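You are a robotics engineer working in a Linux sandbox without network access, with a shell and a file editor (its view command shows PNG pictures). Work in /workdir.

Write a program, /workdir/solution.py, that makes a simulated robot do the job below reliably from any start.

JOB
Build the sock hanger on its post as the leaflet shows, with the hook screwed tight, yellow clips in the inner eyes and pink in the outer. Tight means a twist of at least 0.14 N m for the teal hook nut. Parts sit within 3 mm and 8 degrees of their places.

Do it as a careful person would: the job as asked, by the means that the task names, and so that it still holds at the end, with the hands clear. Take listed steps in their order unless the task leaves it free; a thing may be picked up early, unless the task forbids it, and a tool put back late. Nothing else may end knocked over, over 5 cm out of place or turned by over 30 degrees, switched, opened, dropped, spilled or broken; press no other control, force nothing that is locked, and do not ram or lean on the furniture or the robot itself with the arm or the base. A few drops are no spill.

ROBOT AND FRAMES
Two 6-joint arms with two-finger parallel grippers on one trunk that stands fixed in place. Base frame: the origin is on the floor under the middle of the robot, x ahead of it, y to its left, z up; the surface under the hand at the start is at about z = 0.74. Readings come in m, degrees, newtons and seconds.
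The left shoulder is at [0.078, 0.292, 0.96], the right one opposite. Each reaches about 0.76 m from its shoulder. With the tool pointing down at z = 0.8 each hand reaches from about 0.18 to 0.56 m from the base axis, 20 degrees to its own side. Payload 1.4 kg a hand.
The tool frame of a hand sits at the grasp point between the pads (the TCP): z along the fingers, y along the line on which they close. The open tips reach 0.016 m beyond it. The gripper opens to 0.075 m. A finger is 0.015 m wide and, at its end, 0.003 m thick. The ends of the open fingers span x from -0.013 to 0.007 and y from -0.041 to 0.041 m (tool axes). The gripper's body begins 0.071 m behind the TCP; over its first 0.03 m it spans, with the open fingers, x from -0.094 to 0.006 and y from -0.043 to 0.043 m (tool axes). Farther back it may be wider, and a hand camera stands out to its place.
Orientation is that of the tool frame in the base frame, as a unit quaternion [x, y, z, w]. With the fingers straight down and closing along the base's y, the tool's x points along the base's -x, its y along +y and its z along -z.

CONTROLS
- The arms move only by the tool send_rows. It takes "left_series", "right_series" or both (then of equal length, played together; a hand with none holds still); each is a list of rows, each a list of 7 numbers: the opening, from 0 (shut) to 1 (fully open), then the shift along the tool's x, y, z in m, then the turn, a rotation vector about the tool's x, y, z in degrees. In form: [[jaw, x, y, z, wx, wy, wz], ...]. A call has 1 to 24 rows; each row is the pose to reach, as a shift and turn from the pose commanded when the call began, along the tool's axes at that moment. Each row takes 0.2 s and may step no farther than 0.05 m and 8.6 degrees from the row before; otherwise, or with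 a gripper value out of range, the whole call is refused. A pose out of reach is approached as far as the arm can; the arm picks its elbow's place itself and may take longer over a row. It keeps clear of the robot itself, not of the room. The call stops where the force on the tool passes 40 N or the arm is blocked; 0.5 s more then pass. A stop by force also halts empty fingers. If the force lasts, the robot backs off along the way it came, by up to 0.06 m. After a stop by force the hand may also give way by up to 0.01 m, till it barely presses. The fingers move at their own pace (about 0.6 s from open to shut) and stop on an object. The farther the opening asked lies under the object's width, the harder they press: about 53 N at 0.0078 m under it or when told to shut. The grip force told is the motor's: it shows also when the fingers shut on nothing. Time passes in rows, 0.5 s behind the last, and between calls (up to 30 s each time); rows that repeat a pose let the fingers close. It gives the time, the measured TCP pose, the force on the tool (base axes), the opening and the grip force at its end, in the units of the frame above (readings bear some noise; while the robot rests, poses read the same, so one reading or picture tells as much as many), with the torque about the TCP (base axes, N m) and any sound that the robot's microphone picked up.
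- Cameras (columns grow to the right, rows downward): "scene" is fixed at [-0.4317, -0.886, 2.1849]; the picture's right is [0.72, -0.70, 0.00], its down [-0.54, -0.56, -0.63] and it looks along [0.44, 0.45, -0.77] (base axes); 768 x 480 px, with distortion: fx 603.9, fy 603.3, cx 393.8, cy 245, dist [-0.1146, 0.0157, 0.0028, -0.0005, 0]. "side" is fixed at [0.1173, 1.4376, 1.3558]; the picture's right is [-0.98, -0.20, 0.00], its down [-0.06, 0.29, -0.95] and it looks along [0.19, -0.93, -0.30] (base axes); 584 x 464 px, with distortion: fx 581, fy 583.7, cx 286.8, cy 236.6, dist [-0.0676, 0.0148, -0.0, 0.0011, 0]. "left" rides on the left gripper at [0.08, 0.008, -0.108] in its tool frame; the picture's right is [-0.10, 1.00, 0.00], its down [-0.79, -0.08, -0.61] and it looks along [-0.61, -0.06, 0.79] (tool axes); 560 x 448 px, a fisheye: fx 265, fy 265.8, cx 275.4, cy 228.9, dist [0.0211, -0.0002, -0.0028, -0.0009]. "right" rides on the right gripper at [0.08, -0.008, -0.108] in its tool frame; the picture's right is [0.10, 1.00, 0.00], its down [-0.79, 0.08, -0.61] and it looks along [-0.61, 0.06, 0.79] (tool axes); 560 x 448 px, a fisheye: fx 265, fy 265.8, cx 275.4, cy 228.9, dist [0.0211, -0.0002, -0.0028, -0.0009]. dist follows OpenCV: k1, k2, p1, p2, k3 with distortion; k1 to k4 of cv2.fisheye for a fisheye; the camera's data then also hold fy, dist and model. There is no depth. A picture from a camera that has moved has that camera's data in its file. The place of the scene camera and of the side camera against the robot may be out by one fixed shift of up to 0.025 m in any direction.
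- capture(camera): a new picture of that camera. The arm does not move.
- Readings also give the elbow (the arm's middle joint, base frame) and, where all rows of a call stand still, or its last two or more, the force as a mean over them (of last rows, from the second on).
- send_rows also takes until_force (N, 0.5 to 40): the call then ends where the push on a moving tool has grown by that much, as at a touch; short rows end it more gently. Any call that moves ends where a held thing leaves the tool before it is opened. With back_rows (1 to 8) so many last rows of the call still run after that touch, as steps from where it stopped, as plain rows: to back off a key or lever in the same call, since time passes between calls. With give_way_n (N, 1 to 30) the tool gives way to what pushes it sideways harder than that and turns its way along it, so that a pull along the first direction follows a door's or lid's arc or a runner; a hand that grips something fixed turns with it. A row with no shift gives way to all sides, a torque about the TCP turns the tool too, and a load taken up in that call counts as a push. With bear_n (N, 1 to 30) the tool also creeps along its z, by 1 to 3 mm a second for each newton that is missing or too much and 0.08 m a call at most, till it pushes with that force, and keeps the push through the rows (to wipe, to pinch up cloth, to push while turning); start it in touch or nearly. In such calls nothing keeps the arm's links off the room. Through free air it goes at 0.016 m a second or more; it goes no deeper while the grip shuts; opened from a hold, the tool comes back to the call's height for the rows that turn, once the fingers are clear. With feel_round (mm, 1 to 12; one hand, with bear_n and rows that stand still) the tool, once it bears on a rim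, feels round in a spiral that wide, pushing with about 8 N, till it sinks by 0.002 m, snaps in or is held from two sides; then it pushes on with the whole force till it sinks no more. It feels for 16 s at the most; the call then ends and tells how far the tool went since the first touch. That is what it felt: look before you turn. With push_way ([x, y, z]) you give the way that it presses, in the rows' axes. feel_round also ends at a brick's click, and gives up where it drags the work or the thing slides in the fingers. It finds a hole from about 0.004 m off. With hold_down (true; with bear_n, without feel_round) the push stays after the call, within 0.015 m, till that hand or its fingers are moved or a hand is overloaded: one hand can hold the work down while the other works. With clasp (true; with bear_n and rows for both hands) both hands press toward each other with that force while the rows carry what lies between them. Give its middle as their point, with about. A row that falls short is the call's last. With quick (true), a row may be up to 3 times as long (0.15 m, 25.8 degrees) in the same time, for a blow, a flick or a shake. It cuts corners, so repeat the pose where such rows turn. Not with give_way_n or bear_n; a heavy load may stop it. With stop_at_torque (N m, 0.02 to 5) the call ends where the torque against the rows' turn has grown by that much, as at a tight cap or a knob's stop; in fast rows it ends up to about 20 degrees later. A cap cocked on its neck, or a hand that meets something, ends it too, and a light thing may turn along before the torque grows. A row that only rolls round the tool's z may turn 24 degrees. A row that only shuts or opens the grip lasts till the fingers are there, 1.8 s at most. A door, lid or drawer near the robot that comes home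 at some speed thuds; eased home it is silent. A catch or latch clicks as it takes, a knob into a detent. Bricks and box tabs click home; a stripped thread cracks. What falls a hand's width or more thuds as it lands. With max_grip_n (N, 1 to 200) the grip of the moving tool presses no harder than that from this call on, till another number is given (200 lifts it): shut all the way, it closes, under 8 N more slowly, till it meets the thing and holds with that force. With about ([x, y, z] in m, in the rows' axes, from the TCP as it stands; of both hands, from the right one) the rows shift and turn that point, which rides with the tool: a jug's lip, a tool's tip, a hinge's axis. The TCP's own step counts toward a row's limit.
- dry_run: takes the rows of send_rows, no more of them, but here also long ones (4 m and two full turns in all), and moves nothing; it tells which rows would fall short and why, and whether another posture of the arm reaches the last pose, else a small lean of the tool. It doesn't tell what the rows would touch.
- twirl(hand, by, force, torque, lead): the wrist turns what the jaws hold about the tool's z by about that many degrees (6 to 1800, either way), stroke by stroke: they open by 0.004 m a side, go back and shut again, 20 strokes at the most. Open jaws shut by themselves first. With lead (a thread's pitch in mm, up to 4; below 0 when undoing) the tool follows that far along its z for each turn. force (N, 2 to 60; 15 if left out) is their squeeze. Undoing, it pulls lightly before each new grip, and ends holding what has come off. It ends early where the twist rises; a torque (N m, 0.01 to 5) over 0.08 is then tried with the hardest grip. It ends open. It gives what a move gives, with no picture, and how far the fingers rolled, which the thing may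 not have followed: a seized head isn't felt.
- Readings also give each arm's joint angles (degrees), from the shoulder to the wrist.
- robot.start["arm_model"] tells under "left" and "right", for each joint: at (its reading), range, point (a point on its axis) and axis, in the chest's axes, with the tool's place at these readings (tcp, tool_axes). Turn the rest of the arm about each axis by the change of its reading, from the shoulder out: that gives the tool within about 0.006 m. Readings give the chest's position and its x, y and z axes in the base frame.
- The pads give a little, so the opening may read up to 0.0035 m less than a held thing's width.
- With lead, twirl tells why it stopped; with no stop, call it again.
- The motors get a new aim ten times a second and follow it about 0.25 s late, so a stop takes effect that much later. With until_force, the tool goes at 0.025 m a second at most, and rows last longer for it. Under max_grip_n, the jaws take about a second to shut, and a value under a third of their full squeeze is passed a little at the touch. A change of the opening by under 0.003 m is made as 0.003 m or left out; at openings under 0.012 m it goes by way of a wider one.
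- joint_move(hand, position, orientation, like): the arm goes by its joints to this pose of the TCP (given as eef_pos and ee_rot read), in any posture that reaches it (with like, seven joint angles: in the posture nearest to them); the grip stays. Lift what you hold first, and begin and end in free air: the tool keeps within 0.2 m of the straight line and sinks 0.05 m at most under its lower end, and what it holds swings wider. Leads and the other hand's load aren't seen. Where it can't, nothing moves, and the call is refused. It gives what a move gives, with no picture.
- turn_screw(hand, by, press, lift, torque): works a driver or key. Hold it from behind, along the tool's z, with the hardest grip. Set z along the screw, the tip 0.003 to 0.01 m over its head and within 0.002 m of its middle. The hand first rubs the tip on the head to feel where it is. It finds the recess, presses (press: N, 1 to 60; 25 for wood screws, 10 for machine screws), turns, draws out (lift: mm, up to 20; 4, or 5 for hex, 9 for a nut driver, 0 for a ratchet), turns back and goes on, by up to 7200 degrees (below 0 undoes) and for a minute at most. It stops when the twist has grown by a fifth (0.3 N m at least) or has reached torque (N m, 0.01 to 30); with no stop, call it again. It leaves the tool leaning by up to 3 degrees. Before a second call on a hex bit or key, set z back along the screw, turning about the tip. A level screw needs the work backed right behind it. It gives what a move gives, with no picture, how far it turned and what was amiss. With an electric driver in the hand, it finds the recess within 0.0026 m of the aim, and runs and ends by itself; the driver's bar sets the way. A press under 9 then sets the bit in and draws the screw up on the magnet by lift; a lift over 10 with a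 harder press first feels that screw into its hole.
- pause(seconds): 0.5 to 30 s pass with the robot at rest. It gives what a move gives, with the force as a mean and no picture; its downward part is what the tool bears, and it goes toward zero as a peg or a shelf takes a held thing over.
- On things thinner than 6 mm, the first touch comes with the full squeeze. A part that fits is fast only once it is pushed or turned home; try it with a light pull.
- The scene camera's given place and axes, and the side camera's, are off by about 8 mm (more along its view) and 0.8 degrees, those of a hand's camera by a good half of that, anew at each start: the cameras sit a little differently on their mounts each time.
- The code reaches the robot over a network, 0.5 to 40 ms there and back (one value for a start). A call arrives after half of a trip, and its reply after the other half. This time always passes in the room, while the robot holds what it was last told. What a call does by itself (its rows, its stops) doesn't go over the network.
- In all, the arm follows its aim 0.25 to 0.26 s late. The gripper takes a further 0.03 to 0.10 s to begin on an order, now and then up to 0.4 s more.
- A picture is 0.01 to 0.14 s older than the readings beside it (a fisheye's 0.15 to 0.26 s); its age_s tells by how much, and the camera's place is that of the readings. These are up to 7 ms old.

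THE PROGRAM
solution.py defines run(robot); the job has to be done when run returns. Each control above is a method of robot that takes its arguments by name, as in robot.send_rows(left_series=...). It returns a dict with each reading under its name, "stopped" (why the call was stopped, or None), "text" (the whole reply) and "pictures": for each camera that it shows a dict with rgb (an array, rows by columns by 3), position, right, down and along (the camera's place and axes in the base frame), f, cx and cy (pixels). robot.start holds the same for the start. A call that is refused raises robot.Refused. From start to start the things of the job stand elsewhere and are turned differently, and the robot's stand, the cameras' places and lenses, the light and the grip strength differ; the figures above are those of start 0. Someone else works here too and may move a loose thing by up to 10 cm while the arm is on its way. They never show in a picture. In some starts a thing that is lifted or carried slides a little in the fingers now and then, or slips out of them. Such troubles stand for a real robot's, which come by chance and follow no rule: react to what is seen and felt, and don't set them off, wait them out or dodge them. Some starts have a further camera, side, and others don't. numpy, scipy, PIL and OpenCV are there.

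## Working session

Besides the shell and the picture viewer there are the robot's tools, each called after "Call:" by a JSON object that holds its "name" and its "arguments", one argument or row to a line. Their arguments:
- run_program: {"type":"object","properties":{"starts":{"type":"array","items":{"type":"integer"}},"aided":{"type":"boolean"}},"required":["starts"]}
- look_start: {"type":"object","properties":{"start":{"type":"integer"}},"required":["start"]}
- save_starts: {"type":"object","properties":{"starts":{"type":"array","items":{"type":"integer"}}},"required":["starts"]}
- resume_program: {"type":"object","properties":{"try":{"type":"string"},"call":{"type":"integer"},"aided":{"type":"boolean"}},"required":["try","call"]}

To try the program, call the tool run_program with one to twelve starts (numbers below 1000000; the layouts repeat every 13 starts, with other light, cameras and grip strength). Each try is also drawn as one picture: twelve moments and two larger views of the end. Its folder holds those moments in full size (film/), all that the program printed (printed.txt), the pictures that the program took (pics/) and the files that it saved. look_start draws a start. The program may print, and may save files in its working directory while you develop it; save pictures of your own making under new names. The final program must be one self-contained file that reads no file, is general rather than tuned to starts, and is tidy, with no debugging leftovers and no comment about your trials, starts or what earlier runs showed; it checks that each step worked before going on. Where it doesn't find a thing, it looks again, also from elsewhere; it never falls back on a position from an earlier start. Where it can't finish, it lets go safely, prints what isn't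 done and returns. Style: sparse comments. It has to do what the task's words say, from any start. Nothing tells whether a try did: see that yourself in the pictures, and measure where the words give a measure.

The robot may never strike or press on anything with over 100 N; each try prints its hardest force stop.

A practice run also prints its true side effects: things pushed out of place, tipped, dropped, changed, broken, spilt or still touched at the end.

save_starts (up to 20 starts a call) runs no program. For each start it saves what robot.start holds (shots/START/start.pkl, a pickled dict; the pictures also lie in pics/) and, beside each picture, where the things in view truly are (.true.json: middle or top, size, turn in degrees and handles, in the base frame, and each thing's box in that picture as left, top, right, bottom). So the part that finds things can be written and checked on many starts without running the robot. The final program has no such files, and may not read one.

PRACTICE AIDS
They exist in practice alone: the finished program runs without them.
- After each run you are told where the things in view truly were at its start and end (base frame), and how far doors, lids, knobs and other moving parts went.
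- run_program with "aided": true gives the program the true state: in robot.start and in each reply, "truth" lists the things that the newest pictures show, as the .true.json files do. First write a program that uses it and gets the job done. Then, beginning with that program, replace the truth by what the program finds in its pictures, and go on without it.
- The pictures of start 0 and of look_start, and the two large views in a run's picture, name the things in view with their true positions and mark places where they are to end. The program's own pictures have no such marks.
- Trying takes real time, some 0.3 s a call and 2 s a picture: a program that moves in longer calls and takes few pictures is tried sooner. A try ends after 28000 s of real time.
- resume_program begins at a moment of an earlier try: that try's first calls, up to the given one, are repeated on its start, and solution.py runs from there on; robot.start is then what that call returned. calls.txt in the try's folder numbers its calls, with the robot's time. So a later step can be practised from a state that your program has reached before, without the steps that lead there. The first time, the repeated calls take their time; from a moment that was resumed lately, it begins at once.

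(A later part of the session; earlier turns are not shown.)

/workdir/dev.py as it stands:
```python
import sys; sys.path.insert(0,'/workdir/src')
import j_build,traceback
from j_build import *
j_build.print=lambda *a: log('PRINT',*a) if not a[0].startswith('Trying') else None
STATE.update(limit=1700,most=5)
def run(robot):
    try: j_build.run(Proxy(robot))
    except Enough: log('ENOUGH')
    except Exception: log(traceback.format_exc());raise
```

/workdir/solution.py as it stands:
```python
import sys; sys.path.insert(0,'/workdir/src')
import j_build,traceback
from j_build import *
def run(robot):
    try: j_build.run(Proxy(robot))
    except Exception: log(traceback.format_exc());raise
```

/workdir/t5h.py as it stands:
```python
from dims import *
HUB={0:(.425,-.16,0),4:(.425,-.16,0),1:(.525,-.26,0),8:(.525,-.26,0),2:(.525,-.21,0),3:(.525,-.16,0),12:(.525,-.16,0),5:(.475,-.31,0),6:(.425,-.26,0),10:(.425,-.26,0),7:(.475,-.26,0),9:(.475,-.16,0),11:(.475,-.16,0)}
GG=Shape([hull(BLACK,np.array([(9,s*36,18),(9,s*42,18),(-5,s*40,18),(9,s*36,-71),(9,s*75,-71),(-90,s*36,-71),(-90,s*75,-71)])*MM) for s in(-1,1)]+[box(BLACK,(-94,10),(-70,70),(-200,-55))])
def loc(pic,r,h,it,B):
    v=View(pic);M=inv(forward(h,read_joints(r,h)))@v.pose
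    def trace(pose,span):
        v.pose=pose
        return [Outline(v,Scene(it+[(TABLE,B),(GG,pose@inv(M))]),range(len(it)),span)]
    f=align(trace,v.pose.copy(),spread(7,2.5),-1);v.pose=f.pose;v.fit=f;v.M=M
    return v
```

```bash
cd /workdir; cat src/h_job.py src/i_skills.py
```

```text
from g_plan import *
from dbg import *  # dbg


# ---------------------------------------------------------------- seeing and moving

PARKED = {"left": np.radians([50, 5, 88, 78, 0, 0]), "right": np.radians([-50, 5, 88, 78, 0, 0])}
SURVEY = np.array([(-40, -330, 770), (-40, -200, 770), (-70, 260, 760), (50, 350, 760)]) * MM
SEARCH = np.array([(x, y, 760) for y in (370, 190, 0, -190, -370) for x in (-120, 90)]) * MM
BOARD_SLIDES = ((0.1, 0.02), (6, 1.5))
AROUND_SPOT = np.array([(x, y, 0) for x in (-50, -15, 15, 50) for y in (-40, 0, 40)]) * MM


class Mishap(Exception):
    pass


class Worker:
    """Finds the board and the parts, and moves the hands among them."""

    def __init__(self, robot):
        self.robot, self.world = robot, World()
        self.arms = [Arm(robot, hand) for hand in HANDS]
        self.planner = Planner(self.world, self.arms)

    def park(self, arm):
        if abs(arm.q - PARKED[arm.hand]).max() > 4 * DEG:
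            self.travel(arm, PARKED[arm.hand])

    def travel(self, arm, joints):
        corners = self.planner.route(arm, joints)
        if corners is None:
            raise Mishap("no clear way for the hand")
        for corner in corners:
            if not arm.sweep(corner, 0.7 if arm.held else 1.0):
                raise Mishap(f"the hand was stopped: {arm.reply['stopped']}")

    def go(self, arm, joints):
        self.park(self.arms[arm is self.arms[0]])
        self.travel(arm, joints)

    def look(self, arm, view=None, start=None):
        """A picture whose camera is placed against the board; it also corrects the arm's calibration."""
        view, calibration = view or arm.picture(), arm.calibration
        view.mount, prior = arm.mount, arm.tool @ arm.mount
        H = calibration.slopes(arm.q, arm.way, prior[:3, 3])
        fits = []
        for slide in BOARD_SLIDES:
            view.pose = prior
            arm.carry_along()
            cover = H @ (calibration.cover + calibration.board_shift(*slide)) @ H.T
            span = np.clip(800 * math.sqrt(np.trace(cover[:3, :3]) / 0.2 ** 2 + np.trace(cover[3:, 3:])), 9, 30)
            fits.append(self.world.place_camera(view, prior, cover, arm.held, start=start, spans=(round(span), 6, 3)[start is not None:]))
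            log("look", arm.hand[0], "%.2f" % fits[-1].share, fits[-1].count, "span %d" % span, gap(fits[-1].pose @ inv(arm.mount), arm.tool) / U)  # dbg
            if fits[0].share > 0.65 or fits[0].total < 100:
                break
        slid = int(fits[-1].share > max(fits[0].share + 0.15, 0.65))
        fit = fits[slid]
        view.placed = fit.share > 0.5 and fit.count > 20
        if view.placed:
            for other in self.arms:
                other.calibration.cover += other.calibration.board_shift(*BOARD_SLIDES[slid])
            calibration.correct(H, gap(fit.pose, prior), fit.cover)
        view.pose = arm.tool @ arm.mount
        arm.carry_along()
        view.balance(arm.view)
        arm.view = view
        self.world.note_table(view)
        keep(view, self.world)  # dbg
        return view

    def wake(self):
        """Calibrates each hand's camera on its fingers and finds the board with it."""
        for arm in self.arms:
            tool = forward(arm.hand, arm.q)
            if tool[2, 3] < 0.97:
                arm.sweep(inverse(arm.hand, shifted(tool, [-0.02, 0, 0.99 - tool[2, 3]])))
        self.arms[0].sweep(PARKED["left"])
        board, cover = frame([0.48, -0.2, 0]), spread((70, 90, 8), (1, 1, 5))
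        for arm, sides in zip(self.arms[::-1], ((-0.3, -0.18, -0.4), (0.08, 0.2, 0.03))):
            for y in sides:
                arm.sweep(inverse(arm.hand, tool_pose([0.36, y, 0.97], 0, 5 * DEG)))
                views = []
                for width in (12 * MM, 40 * MM, OPENING):
                    arm.set_jaw(width)
                    views.append(arm.picture())
                arm.mount = find_mount(views).pose
                arm.calibration = Calibration(arm.hand, board)
                arm.calibration.cover[:6, :6] = cover
                if self.find_board(arm, views[-1]):
                    break
            else:
                raise Mishap("the work board was not found")
            board, cover = inv(arm.calibration.base()), spread((30, 30, 8), (1, 1, 5))
            arm.sweep(PARKED[arm.hand])

    def find_board(self, arm, view):
        view.mount, view.pose = arm.mount, arm.tool @ arm.mount
        H = arm.calibration.slopes(arm.q, arm.way, view.pose[:3, 3])
        rough, fits = rough_camera(view, H @ arm.calibration.cover @ H.T, self.world.rng), []
        for shift in sorted(range(-280, 281, 35), key=abs):
            fits.append(self.world.place_camera(view, shifted(rough, shift * MM * EY), spread(12, 2.5)))
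            if fits[-1].share > 0.76:
                break
        best = max(fits, key=lambda fit: fit.share * (fit.count > 150))
        log("board", [round(f.share, 2) for f in fits], best.count)  # dbg
        return best.share > 0.66 and self.look(arm, view, best.pose).placed

    def inspect(self, points, count, lowest=0.865):
        """Pictures of some points from different sides."""
        views, arms = [], self.arms
        for _ in range(count + 3):
            arm, joints = self.planner.viewpoint(arms, points, views, lowest)
            with contextlib.suppress(Mishap):
                if arm and len(views) < count:
                    arms = [arm]
                    self.go(arm, joints)
                    arm.set_jaw(OPENING)
                    views.append(self.look(arm))
            if len(views) == count:
                break
        return views

    def discover(self, views):
        for kind in KINDS:
            while views and self.world.missing(kind):
                fit = self.world.search(kind, views)
                if fit is None:
                    break
                self.world.parts.append(Part(kind, fit.pose, fit.cover))
                log("FOUND", kind.name, show(fit.pose), "%.2f" % fit.share, fit.count)  # dbg

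    def survey(self, near=None):
        """Looks over the board, first round a given point, until every part is found."""
        rounds = [SURVEY] + [[spot] for spot in SEARCH]
        if near is not None:
            rounds.insert(0, [np.r_[near[:2], min(near[2], 0.8)]])
        views = []
        for spots in rounds:
            new = [view for spot in spots for view in self.inspect(spot + AROUND_SPOT, 2 if len(spots) > 1 else 3)]
            if not any(view.placed for view in new):
                self.wake()
            views += [view for view in new if view.placed]
            self.discover(views[-max(len(new), 6):])
            if not any(map(self.world.missing, KINDS)):
                return
from h_job import *


# ---------------------------------------------------------------- taking and putting

def unspun(kind, pose, like):
    """The pose of a round part, turned about its own axis to be like another."""
    return frame(pose[:3, 3], along(pose[:3, 2], like[:3, 0])) if kind.round else pose


class Handler(Worker):
    """Takes parts and puts them down, watching each step."""

    def confirm(self, part, views, prior, cover, spans=(12, 6, 3), least=0.55):
        """Fits a part near a pose; None if the pictures show that it isn't there."""
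        kind = part.kind
        fit = self.world.fit(kind, views, prior, cover, part, spans=spans)
        fit.pose = unspun(kind, fit.pose, prior)
        absence = self.world.absence(kind, views, fit.pose, part)
        log("confirm", kind.name, "%.2f" % fit.share, fit.count, "abs %.2f" % absence, gap(fit.pose, prior) / U)  # dbg
        plain = fit.share > 0.75 and fit.count > 30
        return fit if absence < (0.4 if plain else 0.15) and (fit.share > least or fit.total < 16) else None

    def refit(self, part, views, shift=0.8, turn=0.8):
        fit = self.confirm(part, views, part.pose, part.cover + doubt(part.kind, part.pose, shift, turn))
        if fit is None:
            raise Mishap(f"the {part.kind.name} is not where it was")
        part.pose, part.cover = fit.pose, fit.cover

    def watch_hold(self, arm):
        """Looks at the board and at the part in the fingers, which may have slid since it was gripped."""
        part, view = arm.held, self.look(arm)
        if not arm.gripping:
            raise Mishap(f"the {part.kind.name} slipped out")
        pose = arm.tool @ arm.first_hold
        to_board = lever(pose[:3, 3] - arm.tool[:3, 3]) @ np.kron(np.eye(2), arm.tool[:3, :3])
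        fits = []
        for shift, turn, span in (((1.2, 0.4, 1.2), (1.2, 2.2, 1.2), 10), ((5, 0.6, 5), (4, 12, 4), 30)):
            cover = to_board @ spread(shift, turn) @ to_board.T + doubt(part.kind, pose, 0, 0)
            fits.append(self.confirm(part, [view], pose, cover, (span, 6, 3), 0.35))
            if fits[-1] and fits[-1].share > 0.78:
                break
        fit = max(fits, key=lambda fit: fit.share + 0.13 * (fit is fits[0]) if fit else -1)
        if fit is None:
            raise Mishap(f"the {part.kind.name} is askew in the fingers")
        part.pose, arm.hold = fit.pose, inv(arm.tool) @ fit.pose
        if fit is not fits[0]:
            log("SLID", gap(arm.hold, arm.first_hold) / U)  # dbg
            arm.first_hold = arm.hold
        truth(part)  # dbg
        return view

    def reach(self, arm, tool, **options):
        if not arm.glide(tool, **options):
            raise Mishap("the hand was held up")

    def take(self, part, step):
        arm, grasp = step.arm, inv(part.pose) @ step.tool
        self.park(self.arms[arm is self.arms[0]])
        arm.set_jaw(step.opening)
        self.travel(arm, arm.calibration.joints(step.tool @ BACK, arm.way))
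        for back in (16, 0):
            self.refit(part, [self.look(arm)])
            self.reach(arm, part.pose @ grasp @ placed(0, 0, -back))
        miss = apply(inv(part.pose @ grasp), arm.tool[:3, 3])
        arm.opening = step.opening
        arm.set_jaw(0)
        log("grip", "%.1f of %.1f" % (arm.width / MM, step.width / MM), "miss", miss / MM)  # dbg
        if not max(3 * MM, step.width - 6 * MM) < arm.width < step.width + 4 * MM:
            raise Mishap(f"the {part.kind.name} was not caught")
        arm.held, arm.grip = part, arm.width
        arm.hold = arm.first_hold = frame(miss * [-1, 0, -1]) @ step.hold
        start = arm.tool
        for move in step.way_out:
            self.reach(arm, nudged(start, move), free=move is step.way_out[-1])
        self.watch_hold(arm)

    def line_up(self, arm, station, place, height, aside):
        """Brings the held part to a height over its place, until it is seen to be there; False if it slid or met the rim."""
        part, hold = arm.held, arm.hold
        tip = -height * MM * EZ * (part.kind in CLIPS)
        offset = (height + 2.5) * MM * EZ + aside * (height > 30)
        for tries in (2, 1, 0):
            arrived = arm.glide(shifted(station.pose @ place, offset) @ inv(arm.hold))
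            view = self.watch_hold(arm)
            if station.host:
                self.refit(station.host, [view], 0.3, 0.2)
            miss = apply(part.pose - station.pose @ place, tip) - offset
            log("line", height, miss / MM, gap(part.pose, station.pose @ place)[3:5] / DEG)  # dbg
            if not arrived or miss[2] > 6 * MM or apart(part.kind, hold, arm.hold) > 6 * MM:
                return False
            if np.linalg.norm(miss[:2]) < {60: 2, 46: 6}.get(height, 0.9) * MM or not tries:
                return True
            self.reach(arm, shifted(station.pose @ place, offset + 9.5 * MM * EZ) @ inv(arm.hold))

    def put(self, arm, station):
        """Lowers the held part into a station; a clip that meets the rim is tried a little nearer and farther."""
        part = arm.held
        play = (2.5 if station.entries and part.kind not in CLIPS else 7) * MM
        for aside in np.array([0, 0, 4, -4, 0]) * MM:
            pose, hold = self.planner.best_pose(arm, station), arm.hold
            if pose is None:
                break
            place = inv(station.pose) @ pose
            self.travel(arm, arm.calibration.joints(shifted(pose, station.rise) @ inv(hold), arm.way))
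            view = self.watch_hold(arm)
            if apart(part.kind, hold, arm.hold) > 6 * MM:
                continue
            sight = unit((pose - view.pose)[:3, 3] * [1, 1, 0])
            if all(self.line_up(arm, station, place, height, aside * sight) for height in station.entries):
                pose = station.pose @ place
                if not station.entries:
                    self.reach(arm, shifted(pose, 9 * MM * EZ) @ inv(arm.hold))
                arm.glide(shifted(pose, -1.5 * MM * EZ) @ inv(arm.hold), pace=5 * MM, free=False)
                self.watch_hold(arm)
                log("seat", gap(part.pose, pose) / U, arm.reading("contact_force"))  # dbg
                if part.pose[2, 3] - pose[2, 3] < play:
                    return self.let_go(arm, pose)
            self.reach(arm, shifted(arm.tool, (pose[2, 3] + station.rise[2] - part.pose[2, 3]) * EZ))
        raise Mishap(f"the {part.kind.name} did not go in")

    def set_down(self, arm):
        """Lays the held part on the mat, however it is held."""
        tool = self.planner.landing(arm)
        if tool is None:
            raise Mishap(f"there is no room to put the {arm.held.kind.name} down")
        self.travel(arm, arm.calibration.joints(shifted(tool, 40 * MM * EZ), arm.way))
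        self.look(arm)
        arm.glide(tool, pace=5 * MM, free=False)
        self.let_go(arm, arm.tool @ arm.hold)

    def let_go(self, arm, pose):
        part, arm.held = arm.held, None
        arm.set_jaw(arm.opening)
        part.pose, part.cover = pose, doubt(part.kind, pose, (0.8, 0.8, 2.5), 1.5)
        self.reach(arm, arm.tool @ BACK)
        self.refit(part, [self.look(arm)])
        truth(part)  # dbg

    def put_away(self, arm):
        """Hangs a held clip in a rack if the hold allows it; otherwise lays the part on the mat."""
        part = arm.held
        stows = sorted(self.planner.stows(part), key=lambda stow: stow.cost) if part.kind in CLIPS else []
        stow = next((stow for stow in stows if self.planner.best_pose(arm, stow) is not None), None)
        if stow:
            with contextlib.suppress(Mishap):
                self.put(arm, stow)
        if arm.held and arm.gripping:
            self.set_down(arm)

    def free_hands(self):
        """After a mishap: puts down what is still held, opens the fingers and draws back."""
        for arm in self.arms:
            if arm.held and arm.gripping:
                with contextlib.suppress(Mishap):
                    self.put_away(arm)
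            if arm.held and arm.gripping:
                arm.glide(self.planner.lowered(arm), pace=5 * MM, free=False)
            arm.held = None
            if arm.jaw == 0:
                arm.set_jaw(arm.opening)
            if self.planner.room(arm.tool, arm.width, far=20 * MM) < 15 * MM:
                arm.glide(arm.tool @ BACK)
```

```bash
cd /workdir; cat src/j_build.py; cat t30.py; cat t38.py
```

```text
from i_skills import *


# ---------------------------------------------------------------- the job

TIGHT = 0.3
STROKE = 90 * DEG
ON_STUD = spread((0.3, 0.3, 1.5), (0.5, 0.5, 8))


def heading(pose):
    return math.atan2(pose[1, 0], pose[0, 0])


def hook_grip(nut, turn, pitch, up=0.0):
    return tool_pose([0, 0, nut.pose[2, 3] + (RING_HEIGHT - 4) * MM + up], turn, pitch)


def roll(arm, nut, start, end, pitch, up=0.0, **options):
    shares = np.linspace(0, 1, 2 + int(abs(end - start) / (6 * DEG)))[1:]
    return arm.trace([hook_grip(nut, start + (end - start) * share, pitch, up) for share in shares], **options)


class Builder(Handler):
    def __init__(self, robot):
        super().__init__(robot)
        self.tight, self.twists = False, []

    def places(self, kind):
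        if kind in CLIPS:
            return [Station(kind, EYES[kind], entries=ENTRIES[kind], host=host) for host in self.world.of(ARM) if self.seated(host)]
        return [Station(kind, pose, any_turn=kind is NUT, entries=ENTRIES[kind]) for pose in PLACES[kind]]

    def seated(self, part):
        kind = part.kind
        for pose in (station.pose @ twin for station in self.places(kind) for twin in kind.symmetries[:1 if kind.round else 2]):
            miss, axes = (part.pose - pose)[:3, 3] / MM, (part.pose * pose)[:3, :3].sum(0)
            if (np.hypot(*miss[:2]) < 3 and -3 - THREAD * (kind is NUT) < miss[2] < 3
                    and axes[0 if kind is ARM else 2:].min() > math.cos(6 * DEG)):
                return True
        return False

    def unseated(self, kind):
        return [part for part in self.world.of(kind) if not self.seated(part)]

    def carry(self, part, step):
        """Does one step; after a mishap it frees the hands and looks for the part again."""
        log("STEP", part.kind.name, show(part.pose), step.arm.hand, desc(step.tool), "c%.1f" % step.cost, step.target and show(step.target.pose))  # dbg
        try:
            self.take(part, step)
            self.put(step.arm, step.target) if step.target else self.set_down(step.arm)
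            if step.target and step.target.host and not self.seated(part):
                self.find_again(part)
        except Mishap as mishap:
            print(f"Trying again: {mishap}.")
            log("MISHAP", mishap)  # dbg
            self.planner.spurned.append((step.arm, step.tool))
            self.free_hands()
            self.find_again(step.target and step.target.host, part)
        checkpoint(self)  # dbg

    def find_again(self, *parts):
        for part in filter(None, parts):
            views = self.inspect(part.centre + AROUND_SPOT / 2, 2)
            try:
                self.refit(part, views, 2, 2)
            except Mishap:
                self.world.parts.remove(part)
                self.survey(part.centre)

    def advance(self, parts, goals):
        """Brings one of the parts a step nearer to one of its goals; False if no hand gets at any."""
        for plan in (lambda part: self.planner.first_step(part, goals(part)), self.planner.odd_step):
            steps = [(part, step) for part in parts for step in [plan(part)] if step]
            if steps:
                self.carry(*min(steps, key=lambda pair: pair[1].cost))
                return True
        return False

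    def strays(self):
        return [part for kind in CLIPS for part in self.unseated(kind) if apart(kind, kind.stows, part.pose).min() > 6 * MM]

    def tidy(self):
        """Hangs stray clips in the racks while there is still room to turn them."""
        for _ in range(8 * len(self.strays())):
            if not self.advance(self.strays(), self.planner.stows):
                return

    def install(self, kind):
        def goals(part):
            places = self.places(kind)
            return [places[i] for i in self.planner.vacant(part, [station.pose for station in places])]

        for _ in range(12 + 6 * kind.count):
            parts = self.unseated(kind)
            if not parts and not self.world.missing(kind):
                self.check([kind])
                if not self.unseated(kind) and not self.world.missing(kind):
                    return
            elif not self.advance([part for part in parts if goals(part)], goals):
                self.world.parts = [part for part in self.world.parts if part not in parts]
                self.survey()
        raise Mishap(f"not every {kind.name} could be put in its place")

    def check(self, kinds):
        """Looks the hanger over from two sides."""
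        parts = [part for kind in kinds for part in self.world.of(kind)]
        views = self.inspect(np.array([part.centre for part in self.world.parts if self.seated(part)]), 2, lowest=0.9)
        for part in parts:
            try:
                self.refit(part, views, (1, 1, 2), 1.5)
                truth(part)  # dbg
            except Mishap:
                self.find_again(part)

    def watch_nut(self, arm, nut):
        nut.pose, nut.cover = placed(0, 0, nut.pose[2, 3] / MM, heading(nut.pose)), ON_STUD
        self.refit(nut, [self.look(arm)])
        truth(nut)  # dbg

    def screw_stance(self, nut):
        """The hand, the middle heading and the pitch that leave the joints most room through a half turn."""
        def merit(stance):
            arm, middle, pitch = stance
            tools = hook_grip(nut, middle + np.linspace(-STROKE, STROKE, 9), pitch)
            return min(8 * DEG, *(slack(arm.calibration.joints(tool, arm.way)) for tool in tools)) - pitch / 10

        return max(((arm, math.atan2(*-arm.calibration.shoulder[1::-1, 3]) + lead * DEG, pitch * DEG)
                    for arm in self.arms for lead in (0, -10, 10) for pitch in range(20, 41, 5)), key=merit)

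    def twist(self, back=1):
        """How far a recent torque reading lies over those of the freely running nut."""
        return self.twists[-back] - np.percentile(self.twists, 25) if len(self.twists) >= back else 0.0

    def stroke(self, arm, nut, turn, end, pitch):
        """Turns the gripped hook toward a heading, in short steps once it goes hard; gives the heading reached."""
        stops, stopped = 0, False
        while turn > end + 2 * DEG and not self.tight:
            hard = stopped or self.twist() > 0.08
            goal = max(end, turn - (8 if hard else 60) * DEG)
            stopped = not roll(arm, nut, turn, goal, pitch, -MM, free=False, stop_at_torque=1.0 if hard else 0.3)
            stops += stopped
            if stops > 6 or not arm.gripping:
                raise Mishap("the hook does not turn")
            if stopped:
                turn += wrap(heading(arm.tool) + math.pi - turn)
            else:
                self.twists.append(arm.reading("torque")[2])
                turn, self.tight = goal, self.twist() > TIGHT and self.twist(2) > 0.7 * TIGHT
                log("  twist", round(turn / DEG), arm.reading("torque") * 100, "%.2f" % self.twist(), "%.1f" % ((arm.aim - arm.q)[5] / DEG))  # dbg
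        return turn

    def screw(self, nut):
        """Turns the hook clockwise in half turns until the twist has grown enough."""
        arm, middle, pitch = self.screw_stance(nut)
        log("screw", arm.hand, middle / DEG, pitch / DEG)  # dbg

        def first_turn():
            return middle - STROKE + 12 * DEG + (heading(nut.pose) - middle + STROKE - 12 * DEG) % math.pi

        turn, arm.opening = first_turn(), 64 * MM
        self.park(self.arms[arm is self.arms[0]])
        arm.set_jaw(arm.opening)
        self.travel(arm, arm.calibration.joints(hook_grip(nut, turn, pitch, 50 * MM), arm.way))
        self.watch_nut(arm, nut)
        self.reach(arm, hook_grip(nut, turn, pitch))
        for _ in range(16):
            self.watch_nut(arm, nut)
            turn += wrap(2 * (heading(nut.pose) - turn)) / 2
            self.reach(arm, hook_grip(nut, turn, pitch))
            arm.set_jaw(0)
            if not 3 * MM < arm.width < 10 * MM:
                raise Mishap("the hook was not caught")
            hold, arm.grip = inv(arm.tool) @ nut.pose, arm.width
            turn = self.stroke(arm, nut, turn, middle - STROKE, pitch)
            nut.pose = arm.tool @ hold
            arm.relax()
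            arm.set_jaw(arm.opening)
            if self.tight:
                break
            roll(arm, nut, turn, first_turn(), pitch)
            turn = first_turn()
        self.watch_nut(arm, nut)
        self.reach(arm, hook_grip(nut, turn, pitch, 50 * MM))

    def tighten(self):
        for _ in range(4):
            self.install(NUT)
            nut, = self.world.of(NUT)
            try:
                self.tight or self.screw(nut)
            except Mishap as mishap:
                print(f"Trying again: {mishap}.")
                log("MISHAP", mishap)  # dbg
                self.free_hands()
                self.find_again(nut)
            checkpoint(self)  # dbg
            if self.tight and self.seated(nut) and nut.pose[2, 3] < (NUT_SEAT + 2.5) * MM:
                return self.check([ARM])
            self.tight = False
        raise Mishap("the hook nut could not be screwed tight")

    def build(self):
        self.wake()
        self.survey()
        checkpoint(self)  # dbg
        self.assemble()

    def assemble(self):
        self.tidy()
        self.install(ARM)
        self.install(DISC)
        self.tighten()
        for _ in range(2):
            for kind in CLIPS:
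                if self.unseated(kind) or self.world.missing(kind):
                    self.install(kind)
            self.check(KINDS)

    def undone(self):
        counts = {kind: len(self.unseated(kind)) + self.world.missing(kind) for kind in KINDS}
        return [f"{count} {kind.name}(s) not in place" for kind, count in counts.items() if count] + ["hook not tight"] * (not self.tight)


def run(robot):
    builder = Builder(robot)
    try:
        builder.build()
    except (Mishap, robot.Refused) as mishap:
        print(f"Stopped: {mishap}.")
        builder.free_hands()
    for arm in builder.arms:
        with contextlib.suppress(Mishap, robot.Refused):
            builder.park(arm)
    print("Not done: " + "; ".join(builder.undone()) + "." if builder.undone() else "The sock hanger is built.")
from t20 import *
def job(W,P,part,goals,tag=''):
    for i in range(5):
        t=time.time();s=P.first_step(part,goals);odd=s is None
        if odd: s=P.odd_step(part)
        if s is None: print('  ',part.kind.name,'NONE',show(part.pose),'%.1fs'%(time.time()-t));return False
        a=s.arm;a.held,a.hold,a.width=part,s.hold,s.width
        if odd:
            sk=gap(s.tool@s.hold,part.pose)[5]/DEG;T=P.landing(a,s.opening);T=None if T is None else T@s.hold
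        else: T=P.best_pose(a,s.target,s.opening)
        a.held=None
        if T is None: print('no best pose');return False
        q=a.calibration.rough_joints(s.tool)/DEG
        print('  ',part.kind.name[:6],a.hand[0],'c%.1f'%s.cost,'w%.0f/%.0f'%(s.width/MM,s.opening/MM),desc(s.tool),'el%.0f'%q[2],('ODD sk%.0f %s'%(sk,(s.way_out[1]/U).round())) if odd else 'slide' if len(s.way_out)>1 else '','->',desc(T@inv(s.hold)),'GOAL' if s.target in goals else 'up%.1f'%T[2,2],'%.0fs'%(time.time()-t))
        part.pose=T
        if s.target in goals: return True
if __name__=='__main__':
  for n in map(int,sys.argv[2:]):
    W,P=real(n);print('layout',n)
    if 'c' in sys.argv[1]:
      for p in W.parts:
        if p.kind in CLIPS and apart(p.kind,p.kind.stows,p.pose).min()>.008: job(W,P,p,P.stows(p))
    if 'n' in sys.argv[1]:
      for k in KINDS[:2]:
        for p,T in zip([p for p in W.parts if p.kind is k],PLACES[k]): p.pose=T
      p=[p for p in W.parts if p.kind is NUT][0];job(W,P,p,[Station(NUT,PLACES[NUT][0],any_turn=True)])
"""offline survey test"""
from vc import *
from j_build import *
for R in sys.argv[1:]:
    R=glob.glob('/workdir/runs/%s'%R)[0];vs=[]
    for f in sorted(glob.glob(R+'/views/*.pkl'))[:10]:
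        v=pickle.load(open(f,'rb'));v.rgb=v.rgb.astype(np.float32);vs.append(v)
    W=World();t=time.time()
    for v in vs: W.note_table(v)
    vs=[v for v in vs[2:] if v.placed];out=[]
    for kind in KINDS:
        while W.missing(kind):
            fit=W.search(kind,vs)
            if fit is None: out.append('MISSING %s %d'%(kind.name,W.missing(kind)));break
            W.parts.append(Part(kind,fit.pose,fit.cover));d=apart(kind,kind.stows,fit.pose).min()/MM
            out.append('%s%.1f'%(kind.name[0],d) if d<4 else '%s(%d,%d,%d up%.2f s%.2f n%d)'%(kind.name[:6],*(fit.pose[:3,3]/MM),fit.pose[2,2],fit.share,fit.count))
    print(R[-11:],'%.0fs'%(time.time()-t),' '.join(out),flush=True)
```

```bash
cd /workdir; cat t20.py; cat mock.py; cat ml.sh rl.sh
```

```text
from t17 import *
def real(n):
    W,P=setup(n,pickle.load(open(f'layouts/{n}.pkl','rb')));bare,cal=pickle.load(open(f'layouts/state{n}.pkl','rb'))
    W.bare=bare;W.foot=W.BACK[0,0,0]+5*MM*minimum_filter1d(np.cumprod(bare,axis=1).sum(1),5)
    for a,c in zip(P.arms,cal): a.calibration=c
    return W,P
if __name__=='__main__':
  for n in map(int,sys.argv[2:]):
    W,P=real(n);print('layout',n)
    if 'c' in sys.argv[1]:
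      for p in W.parts:
        if p.kind in CLIPS and apart(p.kind,p.kind.stows,p.pose).min()>.008: solve(W,P,p,P.stows(p))
    if 'n' in sys.argv[1]:
      for k in KINDS[:2]:
        for p,T in zip([p for p in W.parts if p.kind is k],PLACES[k]): p.pose=T
      p=[p for p in W.parts if p.kind is NUT][0];solve(W,P,p,[Station(NUT,shifted(PLACES[NUT][0],.009*EZ),any_turn=True)])
"""Own crude stand-in for the robot: kinematics with errors, flat rendering, attach/drop. For catching code errors only."""
import sys,os,pickle,time,runpy;sys.path.insert(0,'/workdir/src')
from f_world import *
from t5h import HUB as HUBS
class Refused(Exception): pass
def kinds(): return {k.name:k for k in [ARM,DISC,NUT]+CLIPS}
def nominal():
    P=[['hanger arm',frame(np.array([-135,199+57*k,759])*MM)] for k in range(4)]+[['clamp disc',frame(np.array([65,235,757])*MM)],['hook nut',frame([.05,.39,.749])@spin(EZ,1.)@NUT.rests[0]]]
    return P+[[CLIPS[(i+k)%2].name,frame(np.array([x,y,DECK])*MM)@spin(EZ,math.pi/2)] for i,x in enumerate(RACKS) for k,y in enumerate(RACK_HOLES)]
class Mock:
    Refused=Refused
    def __init__(s,n,parts=None):
        s.rng=r=np.random.default_rng(n);st=pickle.load(open(f'/workdir/shots/{n%13}/start.pkl','rb'));s.pic0=st['pictures'];s.B=frame(HUBS[n%13]);s.t=0;s.calls=0
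        f=f'/workdir/layouts/{n%13}.pkl';K=kinds()
        s.parts=[[K[a],T] for a,T in (parts or (pickle.load(open(f,'rb')) if os.path.exists(f) else nominal()))]
        s.q={h:read_joints(st,h) for h in HANDS};s.cmd={h:forward(h,s.q[h]) for h in HANDS};s.w={h:.075 for h in HANDS};s.held={h:None for h in HANDS}
        s.off={h:r.normal(0,2*DEG,6)*[.5,.5,1,1,1,1] for h in HANDS};s.M0={h:inv(s.cmd[h])@View(st['pictures'][h]).pose for h in HANDS}
        s.M={h:nudged(s.M0[h],r.multivariate_normal(np.zeros(6),spread(3,.25))) for h in HANDS};s.worst=0;s.turned=0;s.twist=0
        s.start=s.reply();s.start['pictures']={h:s.shot(h) for h in HANDS}
    def tool(s,h): return inv(s.B)@forward(h,s.q[h]+s.off[h])
    def reply(s,stopped=None):
        d=dict(t=s.t,stopped=stopped,text='')
        for h in HANDS:
            q=s.q[h]*([-1,1,1,1,-1,-1] if h=='left' else 1)+[0,0,0,0,math.pi/2,0];T=forward(h,s.q[h])
            d.update({h+'_joint angles':np.insert(q/DEG,2,0).round(1),h+'_eef_pos':T[:3,3].round(4),h+'_width':s.w[h],h+'_contact_force':[0,0,0],h+'_mean force':[0,0,0],h+'_torque':[0,0,s.twist],h+'_grip_force':50*(s.held[h] is not None)})
        return d
    def shot(s,h):
        p=dict(s.pic0[h]);v=View(p);v.mount=s.M[h];v.width=s.w[h];v.pose=s.tool(h)@v.mount
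        d,c,_=v.render(FIXED+[(k.shape,T) for k,T in s.parts],STEP)
        p['rgb']=np.clip(cv2.GaussianBlur(PAINT[c]*(d>0)[...,None],(0,0),.6*STEP)+s.rng.normal(0,1.5,c.shape+(3,)),0,255).astype(np.uint8)
        C=forward(h,s.q[h])@s.M0[h];p.update(position=C[:3,3],right=C[:3,0],down=C[:3,1],along=C[:3,2]);return p
    def capture(s,camera): s.calls+=1;return dict(pictures={camera:s.shot(camera)})
    def joint_move(s,hand,position,orientation,like): s.calls+=1;s.cmd[hand]=frame(position,Rotation.from_quat(orientation).as_matrix());return s.reply()
    def pause(s,seconds): s.t+=seconds;return s.reply()
    def gap(s,pts,skip): return min([sh.distance(apply(inv(T),pts)).min() for sh,T in FIXED+[(p[0].shape,p[1]) for p in s.parts if p is not skip]])
    def jaws(s,h,w):
        T=s.tool(h)
        if s.held[h] is not None and w>s.w[h]+.002:
            p=s.held[h][0];s.held[h]=None
            for T in ([placed(0,0,841.4-min(s.turned/360,4.5)*1.42,math.atan2(p[1][1,0],p[1][0,0]))] if p[0] is NUT else [frame(Q[:3,3],along(EZ,p[1][:3,0])) for Q in np.concatenate([p[0].stows,PLACES[p[0]]])] if p[0].round else []):
                if np.linalg.norm((T-p[1])[:3,3])<.005 and p[1][2,2]>.97: p[1]=T;s.w[h]=w;return
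            p[1]=shifted(p[1],.003*EZ)
            for _ in range(400):
                if s.gap(apply(shifted(p[1],-.0005*EZ),p[0].shape.edges[:,0]),p)<-.0001: break
                p[1]=shifted(p[1],-.0005*EZ)
        if s.held[h] is None:
            for p in s.parts:
                e=apply(inv(T)@p[1],p[0].shape.edges[:,0]);e=e[(e[:,2]<.016)&(e[:,2]>-.05)&(e[:,0]<.007)&(e[:,0]>-.020+e[:,2])&(abs(e[:,1])<s.w[h]/2+.001)]
                if len(e) and np.ptp(e[:,1])>w:
                    p[1]=shifted(p[1],-T[:3,1]*(e[:,1].max()+e[:,1].min())/2);s.held[h]=(p,inv(T)@p[1]);w=np.ptp(e[:,1]);break
            s.w[h]=w
    def scatter(s,p):
        for _ in range(500):
            T=frame(np.r_[p[1][:2,3]+s.rng.uniform(-.08,.08,2),.749])@spin(EZ,s.rng.uniform(0,7))@p[0].rests[1 if p[0] is NUT else 0];sk=apply(T,p[0].skin)
            if on_board(sk,0).all() and s.gap(sk+.002*EZ,p)>.001: p[1]=T;return
    def send_rows(s,left_series=None,right_series=None,**kw):
        h,rows=('left',left_series) if left_series else ('right',right_series);s.calls+=1
        if not 0<len(rows)<=24: raise Refused('rows')
        T0=last=s.cmd[h];stopped=None
        for r in rows:
            T=T0@frame(r[1:4],rot(np.radians(r[4:])));g=gap(T,last);last=T
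            if np.linalg.norm(g[:3])>.05 or np.linalg.norm(g[3:])>8.6*DEG: raise Refused('step')
        if TROUBLE and s.held[h] is not None and s.tool(h)[2,3]>.85 and len(rows)>8 and not(s.held[h][0][0] is NUT and s.w[h]<.01):
            u=s.rng.random()
            if u<.06: print('MOCK slide');s.held[h]=(s.held[h][0],nudged(s.held[h][1],np.r_[s.rng.normal(0,.002),0,.003,0,s.rng.normal(0,.15),0]))
            elif u<.1:
                p=s.held[h][0];s.held[h]=None;s.w[h]=0;s.scatter(p);print('MOCK drop',p[0].name,(p[1][:3,3]/MM).round());return s.reply('left the tool')
        if TROUBLE and s.held[h] is None and s.t>110 and s.rng.random()<.02:
            c=[p for p in s.parts if np.hypot(*p[1][:2,3])>.15 and .05<np.linalg.norm((p[1]-s.tool(h))[:3,3])<.2]
            if c: s.scatter(c[0]);print('MOCK moved',c[0][0].name,(c[0][1][:3,3]/MM).round())
        for r in rows:
            T=T0@frame(r[1:4],rot(np.radians(r[4:])));c=inverse(h,T);s.t+=.2
            if slack(c)<-2.5*DEG: print('MOCK limit',h,(c/DEG).round())
            q0=s.q[h];lag=FRICTION_LAG+s.rng.normal(0,.06*DEG,6);s.q[h]=np.clip(q0,c-lag,c+lag);s.cmd[h]=T;s.jaws(h,r[0]*.075)
            tool=s.tool(h);p=s.held[h] and s.held[h][0]
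            if p:
                N=tool@s.held[h][1]
                if p[0] is NUT and s.w[h]<.01 and np.hypot(*N[:2,3])<.005 and N[2,3]<.844: s.turned-=gap(N,p[1])[5]/DEG;s.twist=.07+max(0,s.turned-1620)*.008
                p[1]=N
            pts=np.concatenate([apply(F,sh.edges[::3,0]) for sh,F in gripper_items(tool,s.w[h])[:2]]+([apply(p[1],p[0].skin)] if p else []))
            d=s.gap(pts,p)
            if d<-.0012 and not(p and (p[0] is NUT and np.hypot(*p[1][:2,3])<.005 or p[0] in CLIPS and p[1][2,2]>.97 and apart(p[0],p[0].stows,frame(np.r_[p[1][:2,3],.817])).min()<.003)): print('MOCK hit %.1f'%(d/MM),h,(tool[:3,3]/MM).round(),p and p[0].name);s.worst=min(s.worst,d)
        s.t+=.5;return s.reply(stopped)
STEP=1;TROUBLE=int(os.environ.get('TROUBLE',0))
if __name__=='__main__':
    D='/tmp/mock'+sys.argv[1];os.system('rm -rf '+D);os.makedirs(D);os.chdir(D);t=time.time();m=Mock(int(sys.argv[1]))
    runpy.run_path(sys.argv[2] if len(sys.argv)>2 else '/workdir/solution.py')['run'](m)
    print('mock: sim %.0f s, %d calls, real %.0f s'%(m.t,m.calls,time.time()-t))
#!/bin/bash
grep -v -E " (look|confirm|CHECK|line|twist|seat|grip${2:+|$2})" /tmp/mock$1/log.txt | sed -E 's/^ *[0-9]+ //; s/ +/ /g; s/\. / /g; s/ x\[[^]]*\]//g; s/-0 /0 /g' | cut -c1-150
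#!/bin/bash
# rl.sh RUNDIR [exclude] : compact log
grep -v -E " (FOUND|CHECKP${2:+|$2})" runs/$1*/log.txt -h | sed -E 's/^ *[0-9]+ //; s/ t[0-9]+ / /; s/ +/ /g; s/\. / /g; s/\.\]/]/g; s/\[ /[/g; s/ \]/]/g; s/ x\[[^]]*\]//g; s/-0 /0 /g; s/hanger //; s/(yellow|pink) clip/\1/; s/confirm/cf/; s/mine-true/m-t/; s/\.0 tilt/ tilt/' | cut -c1-130
```

```bash
cd /workdir; (timeout 500 python3 mock.py 3 /workdir/dev.py > /tmp/m3.out 2>&1 &) ; timeout 280 python3 t38.py 022_start10 011_start4; tail -5 /tmp/m3.out; ./ml.sh 3 "FOUND|STEP|MISHAP" | tail -40
```

```text
022_start10 34s h0.4 h0.4 h0.5 h0.4 c0.3 hook n(-29,456,753 up-0.00 s0.96 n367) y0.5 y0.5 y0.5 y0.7 p1.2 p0.6 p0.3 p0.7
/011_start4 40s h0.4 h0.6 h0.2 h0.4 c0.2 hook n(103,271,767 up-0.29 s0.93 n250) y0.6 y0.7 y0.8 yellow(39,-262,813 up0.99 s0.65 n57) p0.9 pink c(-43,-257,759 up0.10 s0.81 n186) pink c(25,-208,759 up0.12 s0.92 n140) pink c(59,-291,758 up0.10 s0.88 n100)
c8 t7 board [np.float64(0.81)] 546
c16 t16 board [np.float64(0.89)] 636
```

```bash
cd /workdir; sed -i 's/a.held,a.hold,a.width=part,s.hold,s.width/a.held,a.hold,a.width,a.opening=part,s.hold,s.width,s.opening/; s/P.landing(a,s.opening)/P.landing(a)/; s/P.best_pose(a,s.target,s.opening)/P.best_pose(a,s.target)/' t30.py; cat t17.py | head -40; timeout 560 python3 t30.py cn 1 8 2 5 2>&1 | cut -c1-190; ./ml.sh 3 FOUND | tail -30; tail /tmp/m3.out
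```

```text
import time;t=time.time()
from u import *
from g_plan import *
from t5h import HUB as HUBS
import mock
print(time.time()-t,{k.name:len(g.poses) for k,g in GRASPS.items()},len(HAND),len(HAND_CORNERS))
def desc(T):
    z=T[:3,2];return 'at %s tilt %.0f head %.0f'%((T[:3,3]/MM).round(),math.acos(min(1,-z[2]))/DEG,math.atan2(-T[0,1],T[1,1])/DEG)
def setup(n,parts):
    class R: start=pickle.load(open(f'shots/{n}/start.pkl','rb'))
    A=[Arm(R,h) for h in HANDS]
    for a in A: a.calibration=Calibration(a.hand,frame(HUBS[n]))
    W=World();W.foot=W.foot+.02;K=mock.kinds();W.parts=[Part(K[k],T,None) for k,T in parts]
    return W,Planner(W,A)
def solve(W,P,part,goals):
    for i in range(4):
        t=time.time();s=P.first_step(part,goals)
        if s is None: print('  ',part.kind.name,'NONE',show(part.pose));return False
        G=inv(part.pose)@s.tool;s.arm.held,s.arm.hold,s.arm.width=part,inv(G),s.width;T=P.best_pose(s.arm,s.target,s.opening);s.arm.held=None
        if T is None: print('no best pose');return False
        print('  ',part.kind.name[:6],s.arm.hand[0],'c%.1f'%s.cost,'w%.0f/%.0f'%(s.width/MM,s.opening/MM),desc(s.tool),'slide' if s.source.slide.any() else '','->',desc(T@G),'GOAL' if s.target in goals else 'up%.1f'%T[2,2],'%.1fs'%(time.time()-t))
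        part.pose=T
        if s.target in goals: return True
if __name__=='__main__':
  for n in map(int,sys.argv[1:]):
    f=f'/tmp/parts{n}.pkl';W,P=setup(n,pickle.load(open(f,'rb')) if n in(1,2,4) else mock.nominal());print('layout',n)
    for p in W.parts:
        if p.kind in CLIPS and apart(p.kind,p.kind.stows,p.pose).min()>.008: solve(W,P,p,P.stows(p))
    for k in KINDS:
        for p in sorted([p for p in W.parts if p.kind is k],key=lambda p:p.pose[1,3])[:4 if k is ARM else 1]:
            solve(W,P,p,[Station(k,T if k is not NUT else shifted(T,.009*EZ),any_turn=k is NUT) for T in P.vacant(p,PLACES[k])])
5.891225814819336 {'hanger arm': 305, 'clamp disc': 104, 'hook nut': 2832, 'yellow clip': 646, 'pink clip': 646} 640 30
layout 1
   yellow r c7.6 w21/35 at [-110. -169.  832.] tilt 2 head -62 el88 slide -> at [ -96. -207.  834.] tilt 0 head -120 GOAL 1s
   yellow clip NONE [  21.3 -360.6  759. ] z[-0.87  0.46  0.15] x[ 0.01 -0.29  0.96] 6.6s
   hook n l c16.2 w28/42 at [-121.  415.  770.] tilt 16 head -62 el73  -> at [ 24. 268. 773.] tilt 18 head 90 up-0.2 3s
   hook n r c7.8 w28/42 at [ 24. 258. 769.] tilt 32 head -90 el53  -> at [ -6.  -2. 854.] tilt 70 head 15 GOAL 0s
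layout 8
   yellow r c6.4 w21/30 at [  73. -294.  769.] tilt 29 head -18 el46 ODD sk17 [26. 58. 16. -3. -6.  6.] -> at [-121.    9.  773.] tilt 30 head -75 up0.1 5s
   yellow r c11.4 w21/35 at [-121.    0.  772.] tilt 19 head -73 el122  -> at [  13. -250.  829.] tilt 70 head -80 GOAL 0s
   pink c r c4.5 w21/28 at [ -56. -230.  769.] tilt 16 head -104 el60 ODD sk14 [3. 1. 8. 0. 0. 0.] -> at [-138.   13.  773.] tilt 13 head -12 up0.1 7s
   pink c r c15.6 w21/35 at [-140.   14.  773.] tilt 4 head -12 el112  -> at [-125.  -59.  770.] tilt 4 head -90 up0.1 1s
   pink c r c8.8 w21/35 at [-125.  -53.  769.] tilt 14 head 90 el115  -> at [ -99. -251.  829.] tilt 70 head -60 GOAL 0s
   hook n l c12.5 w8/22 at [-71. 427. 761.] tilt 22 head -85 el107  -> at [ -3.  13. 917.] tilt 90 head -123 GOAL 3s
layout 2
   yellow r c5.3 w9/19 at [ -32. -386.  766.] tilt 6 head -135 el45 ODD sk1 [-31. -28.  25.   0.   0.   0.] -> at [-120.   37.  773.] tilt 11 head 67 up0.0 5s
   yellow r c9.5 w21/35 at [-145.  -23.  769.] tilt 28 head -113 el136  -> at [   7. -367.  831.] tilt 60 head -0 GOAL 0s
   yellow r c21.6 w11/25 at [ -95. -102.  768.] tilt 36 head 26 el132 slide -> at [-125.   34.  768.] tilt 36 head 90 up0.1 3s
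   yellow r c9.6 w21/35 at [-125.   77.  769.] tilt 14 head 90 el87  -> at [ -99. -197.  829.] tilt 70 head -60 GOAL 0s
   yellow r c24.7 w10/24 at [-133. -274.  765.] tilt 46 head -61 el137 slide -> at [-125.   77.  765.] tilt 46 head 90 up0.1 4s
   yellow r c8.8 w21/35 at [-125.  142.  769.] tilt 14 head 90 el70  -> at [-103. -309.  829.] tilt 70 head -25 GOAL 0s
   pink c r c6.1 w10/19 at [  76. -194.  766.] tilt 24 head 35 el46 ODD sk-1 [11.  5. 23. -2. -5. -2.] -> at [-99.   3. 771.] tilt 30 head 25 up0.0 6s
   pink c r c15.6 w21/35 at [-144.  -17.  771.] tilt 8 head 25 el115  -> at [-125.  -59.  770.] tilt 4 head -90 up0.1 1s
   pink c r c8.8 w21/35 at [-125.  -53.  769.] tilt 14 head 90 el109  -> at [   8. -200.  829.] tilt 70 head -35 GOAL 0s
   hook n l c10.5 w8/22 at [ 87. 356. 775.] tilt 43 head -3 el62  -> at [-18.  10. 891.] tilt 48 head 75 GOAL 0s
layout 5
   yellow r c17.4 w21/35 at [-150. -189.  770.] tilt 33 head -30 el142 slide -> at [-125. -118.  769.] tilt 34 head -90 up0.1 3s
   yellow r c8.9 w21/35 at [-125. -118.  769.] tilt 14 head 90 el128  -> at [ -99. -197.  829.] tilt 70 head -65 GOAL 0s
   pink c r c11.4 w10/15 at [  51. -306.  767.] tilt 23 head -10 el48 ODD sk-7 [ 39.  -4.  22.   0. -10.  -5.] -> at [-108.  -12.  770.] tilt 27 head 9 up0.1 12s
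   pink c r c16.0 w21/35 at [-145.  -17.  772.] tilt 4 head 10 el126  -> at [-125.  -26.  770.] tilt 4 head 90 up0.1 2s
   pink c r c9.1 w21/35 at [-125.  -34.  768.] tilt 24 head -90 el115  -> at [   7. -313.  831.] tilt 60 head -0 GOAL 0s
   hook n l c15.9 w28/42 at [139. 393. 761.] tilt 31 head 1 el40  -> at [-76. 176. 769.] tilt 42 head -90 up-0.2 3s
   hook n r c7.5 w28/42 at [-76. 177. 769.] tilt 32 head 90 el68  -> at [ -6.   2. 854.] tilt 70 head -15 GOAL 0s
c8 t7 board [np.float64(0.81)] 546
c16 t16 board [np.float64(0.89)] 636
c35 t53 STEP yellow clip [ -62.5 -183.2 759.4] z[0.53 0.84 0.13] right at [ -57 -174 770.] tilt 13 head 58 c9.9 [ -95 -205 817.] z[0 0 1.]
c64 t90 STEP pink clip [ 32.9 -203.8 759.8] z[-0.22 -0.97 0.14] right at [ 43 -157 766.] tilt 6 head 89 c4.5 None
c79 t110 SLID [-0.7 8.9 -0.3 2.6 0.4 10.8]
c86 t120 STEP pink clip [ -4.7 -119.9 759.7] z[-0.99 0.13 0.09] right at [ -11 -119 770.] tilt 5 head -7 c15.7 [-125 -64.2 759.2] z[0 0.99 0.1 ]
c105 t140 STEP pink clip [-124.7 -64.6 760.8] z[0 0.99 0.11] right at [-125 -53 771.] tilt 14 head 90 c8.5 [ 15 -205 817.] z[0 0 1.]
```

```bash
cd /workdir; pkill -f mock.py; cp dev.py solution.py; cp -r src /tmp/src_023
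```

```text
(no output)
```

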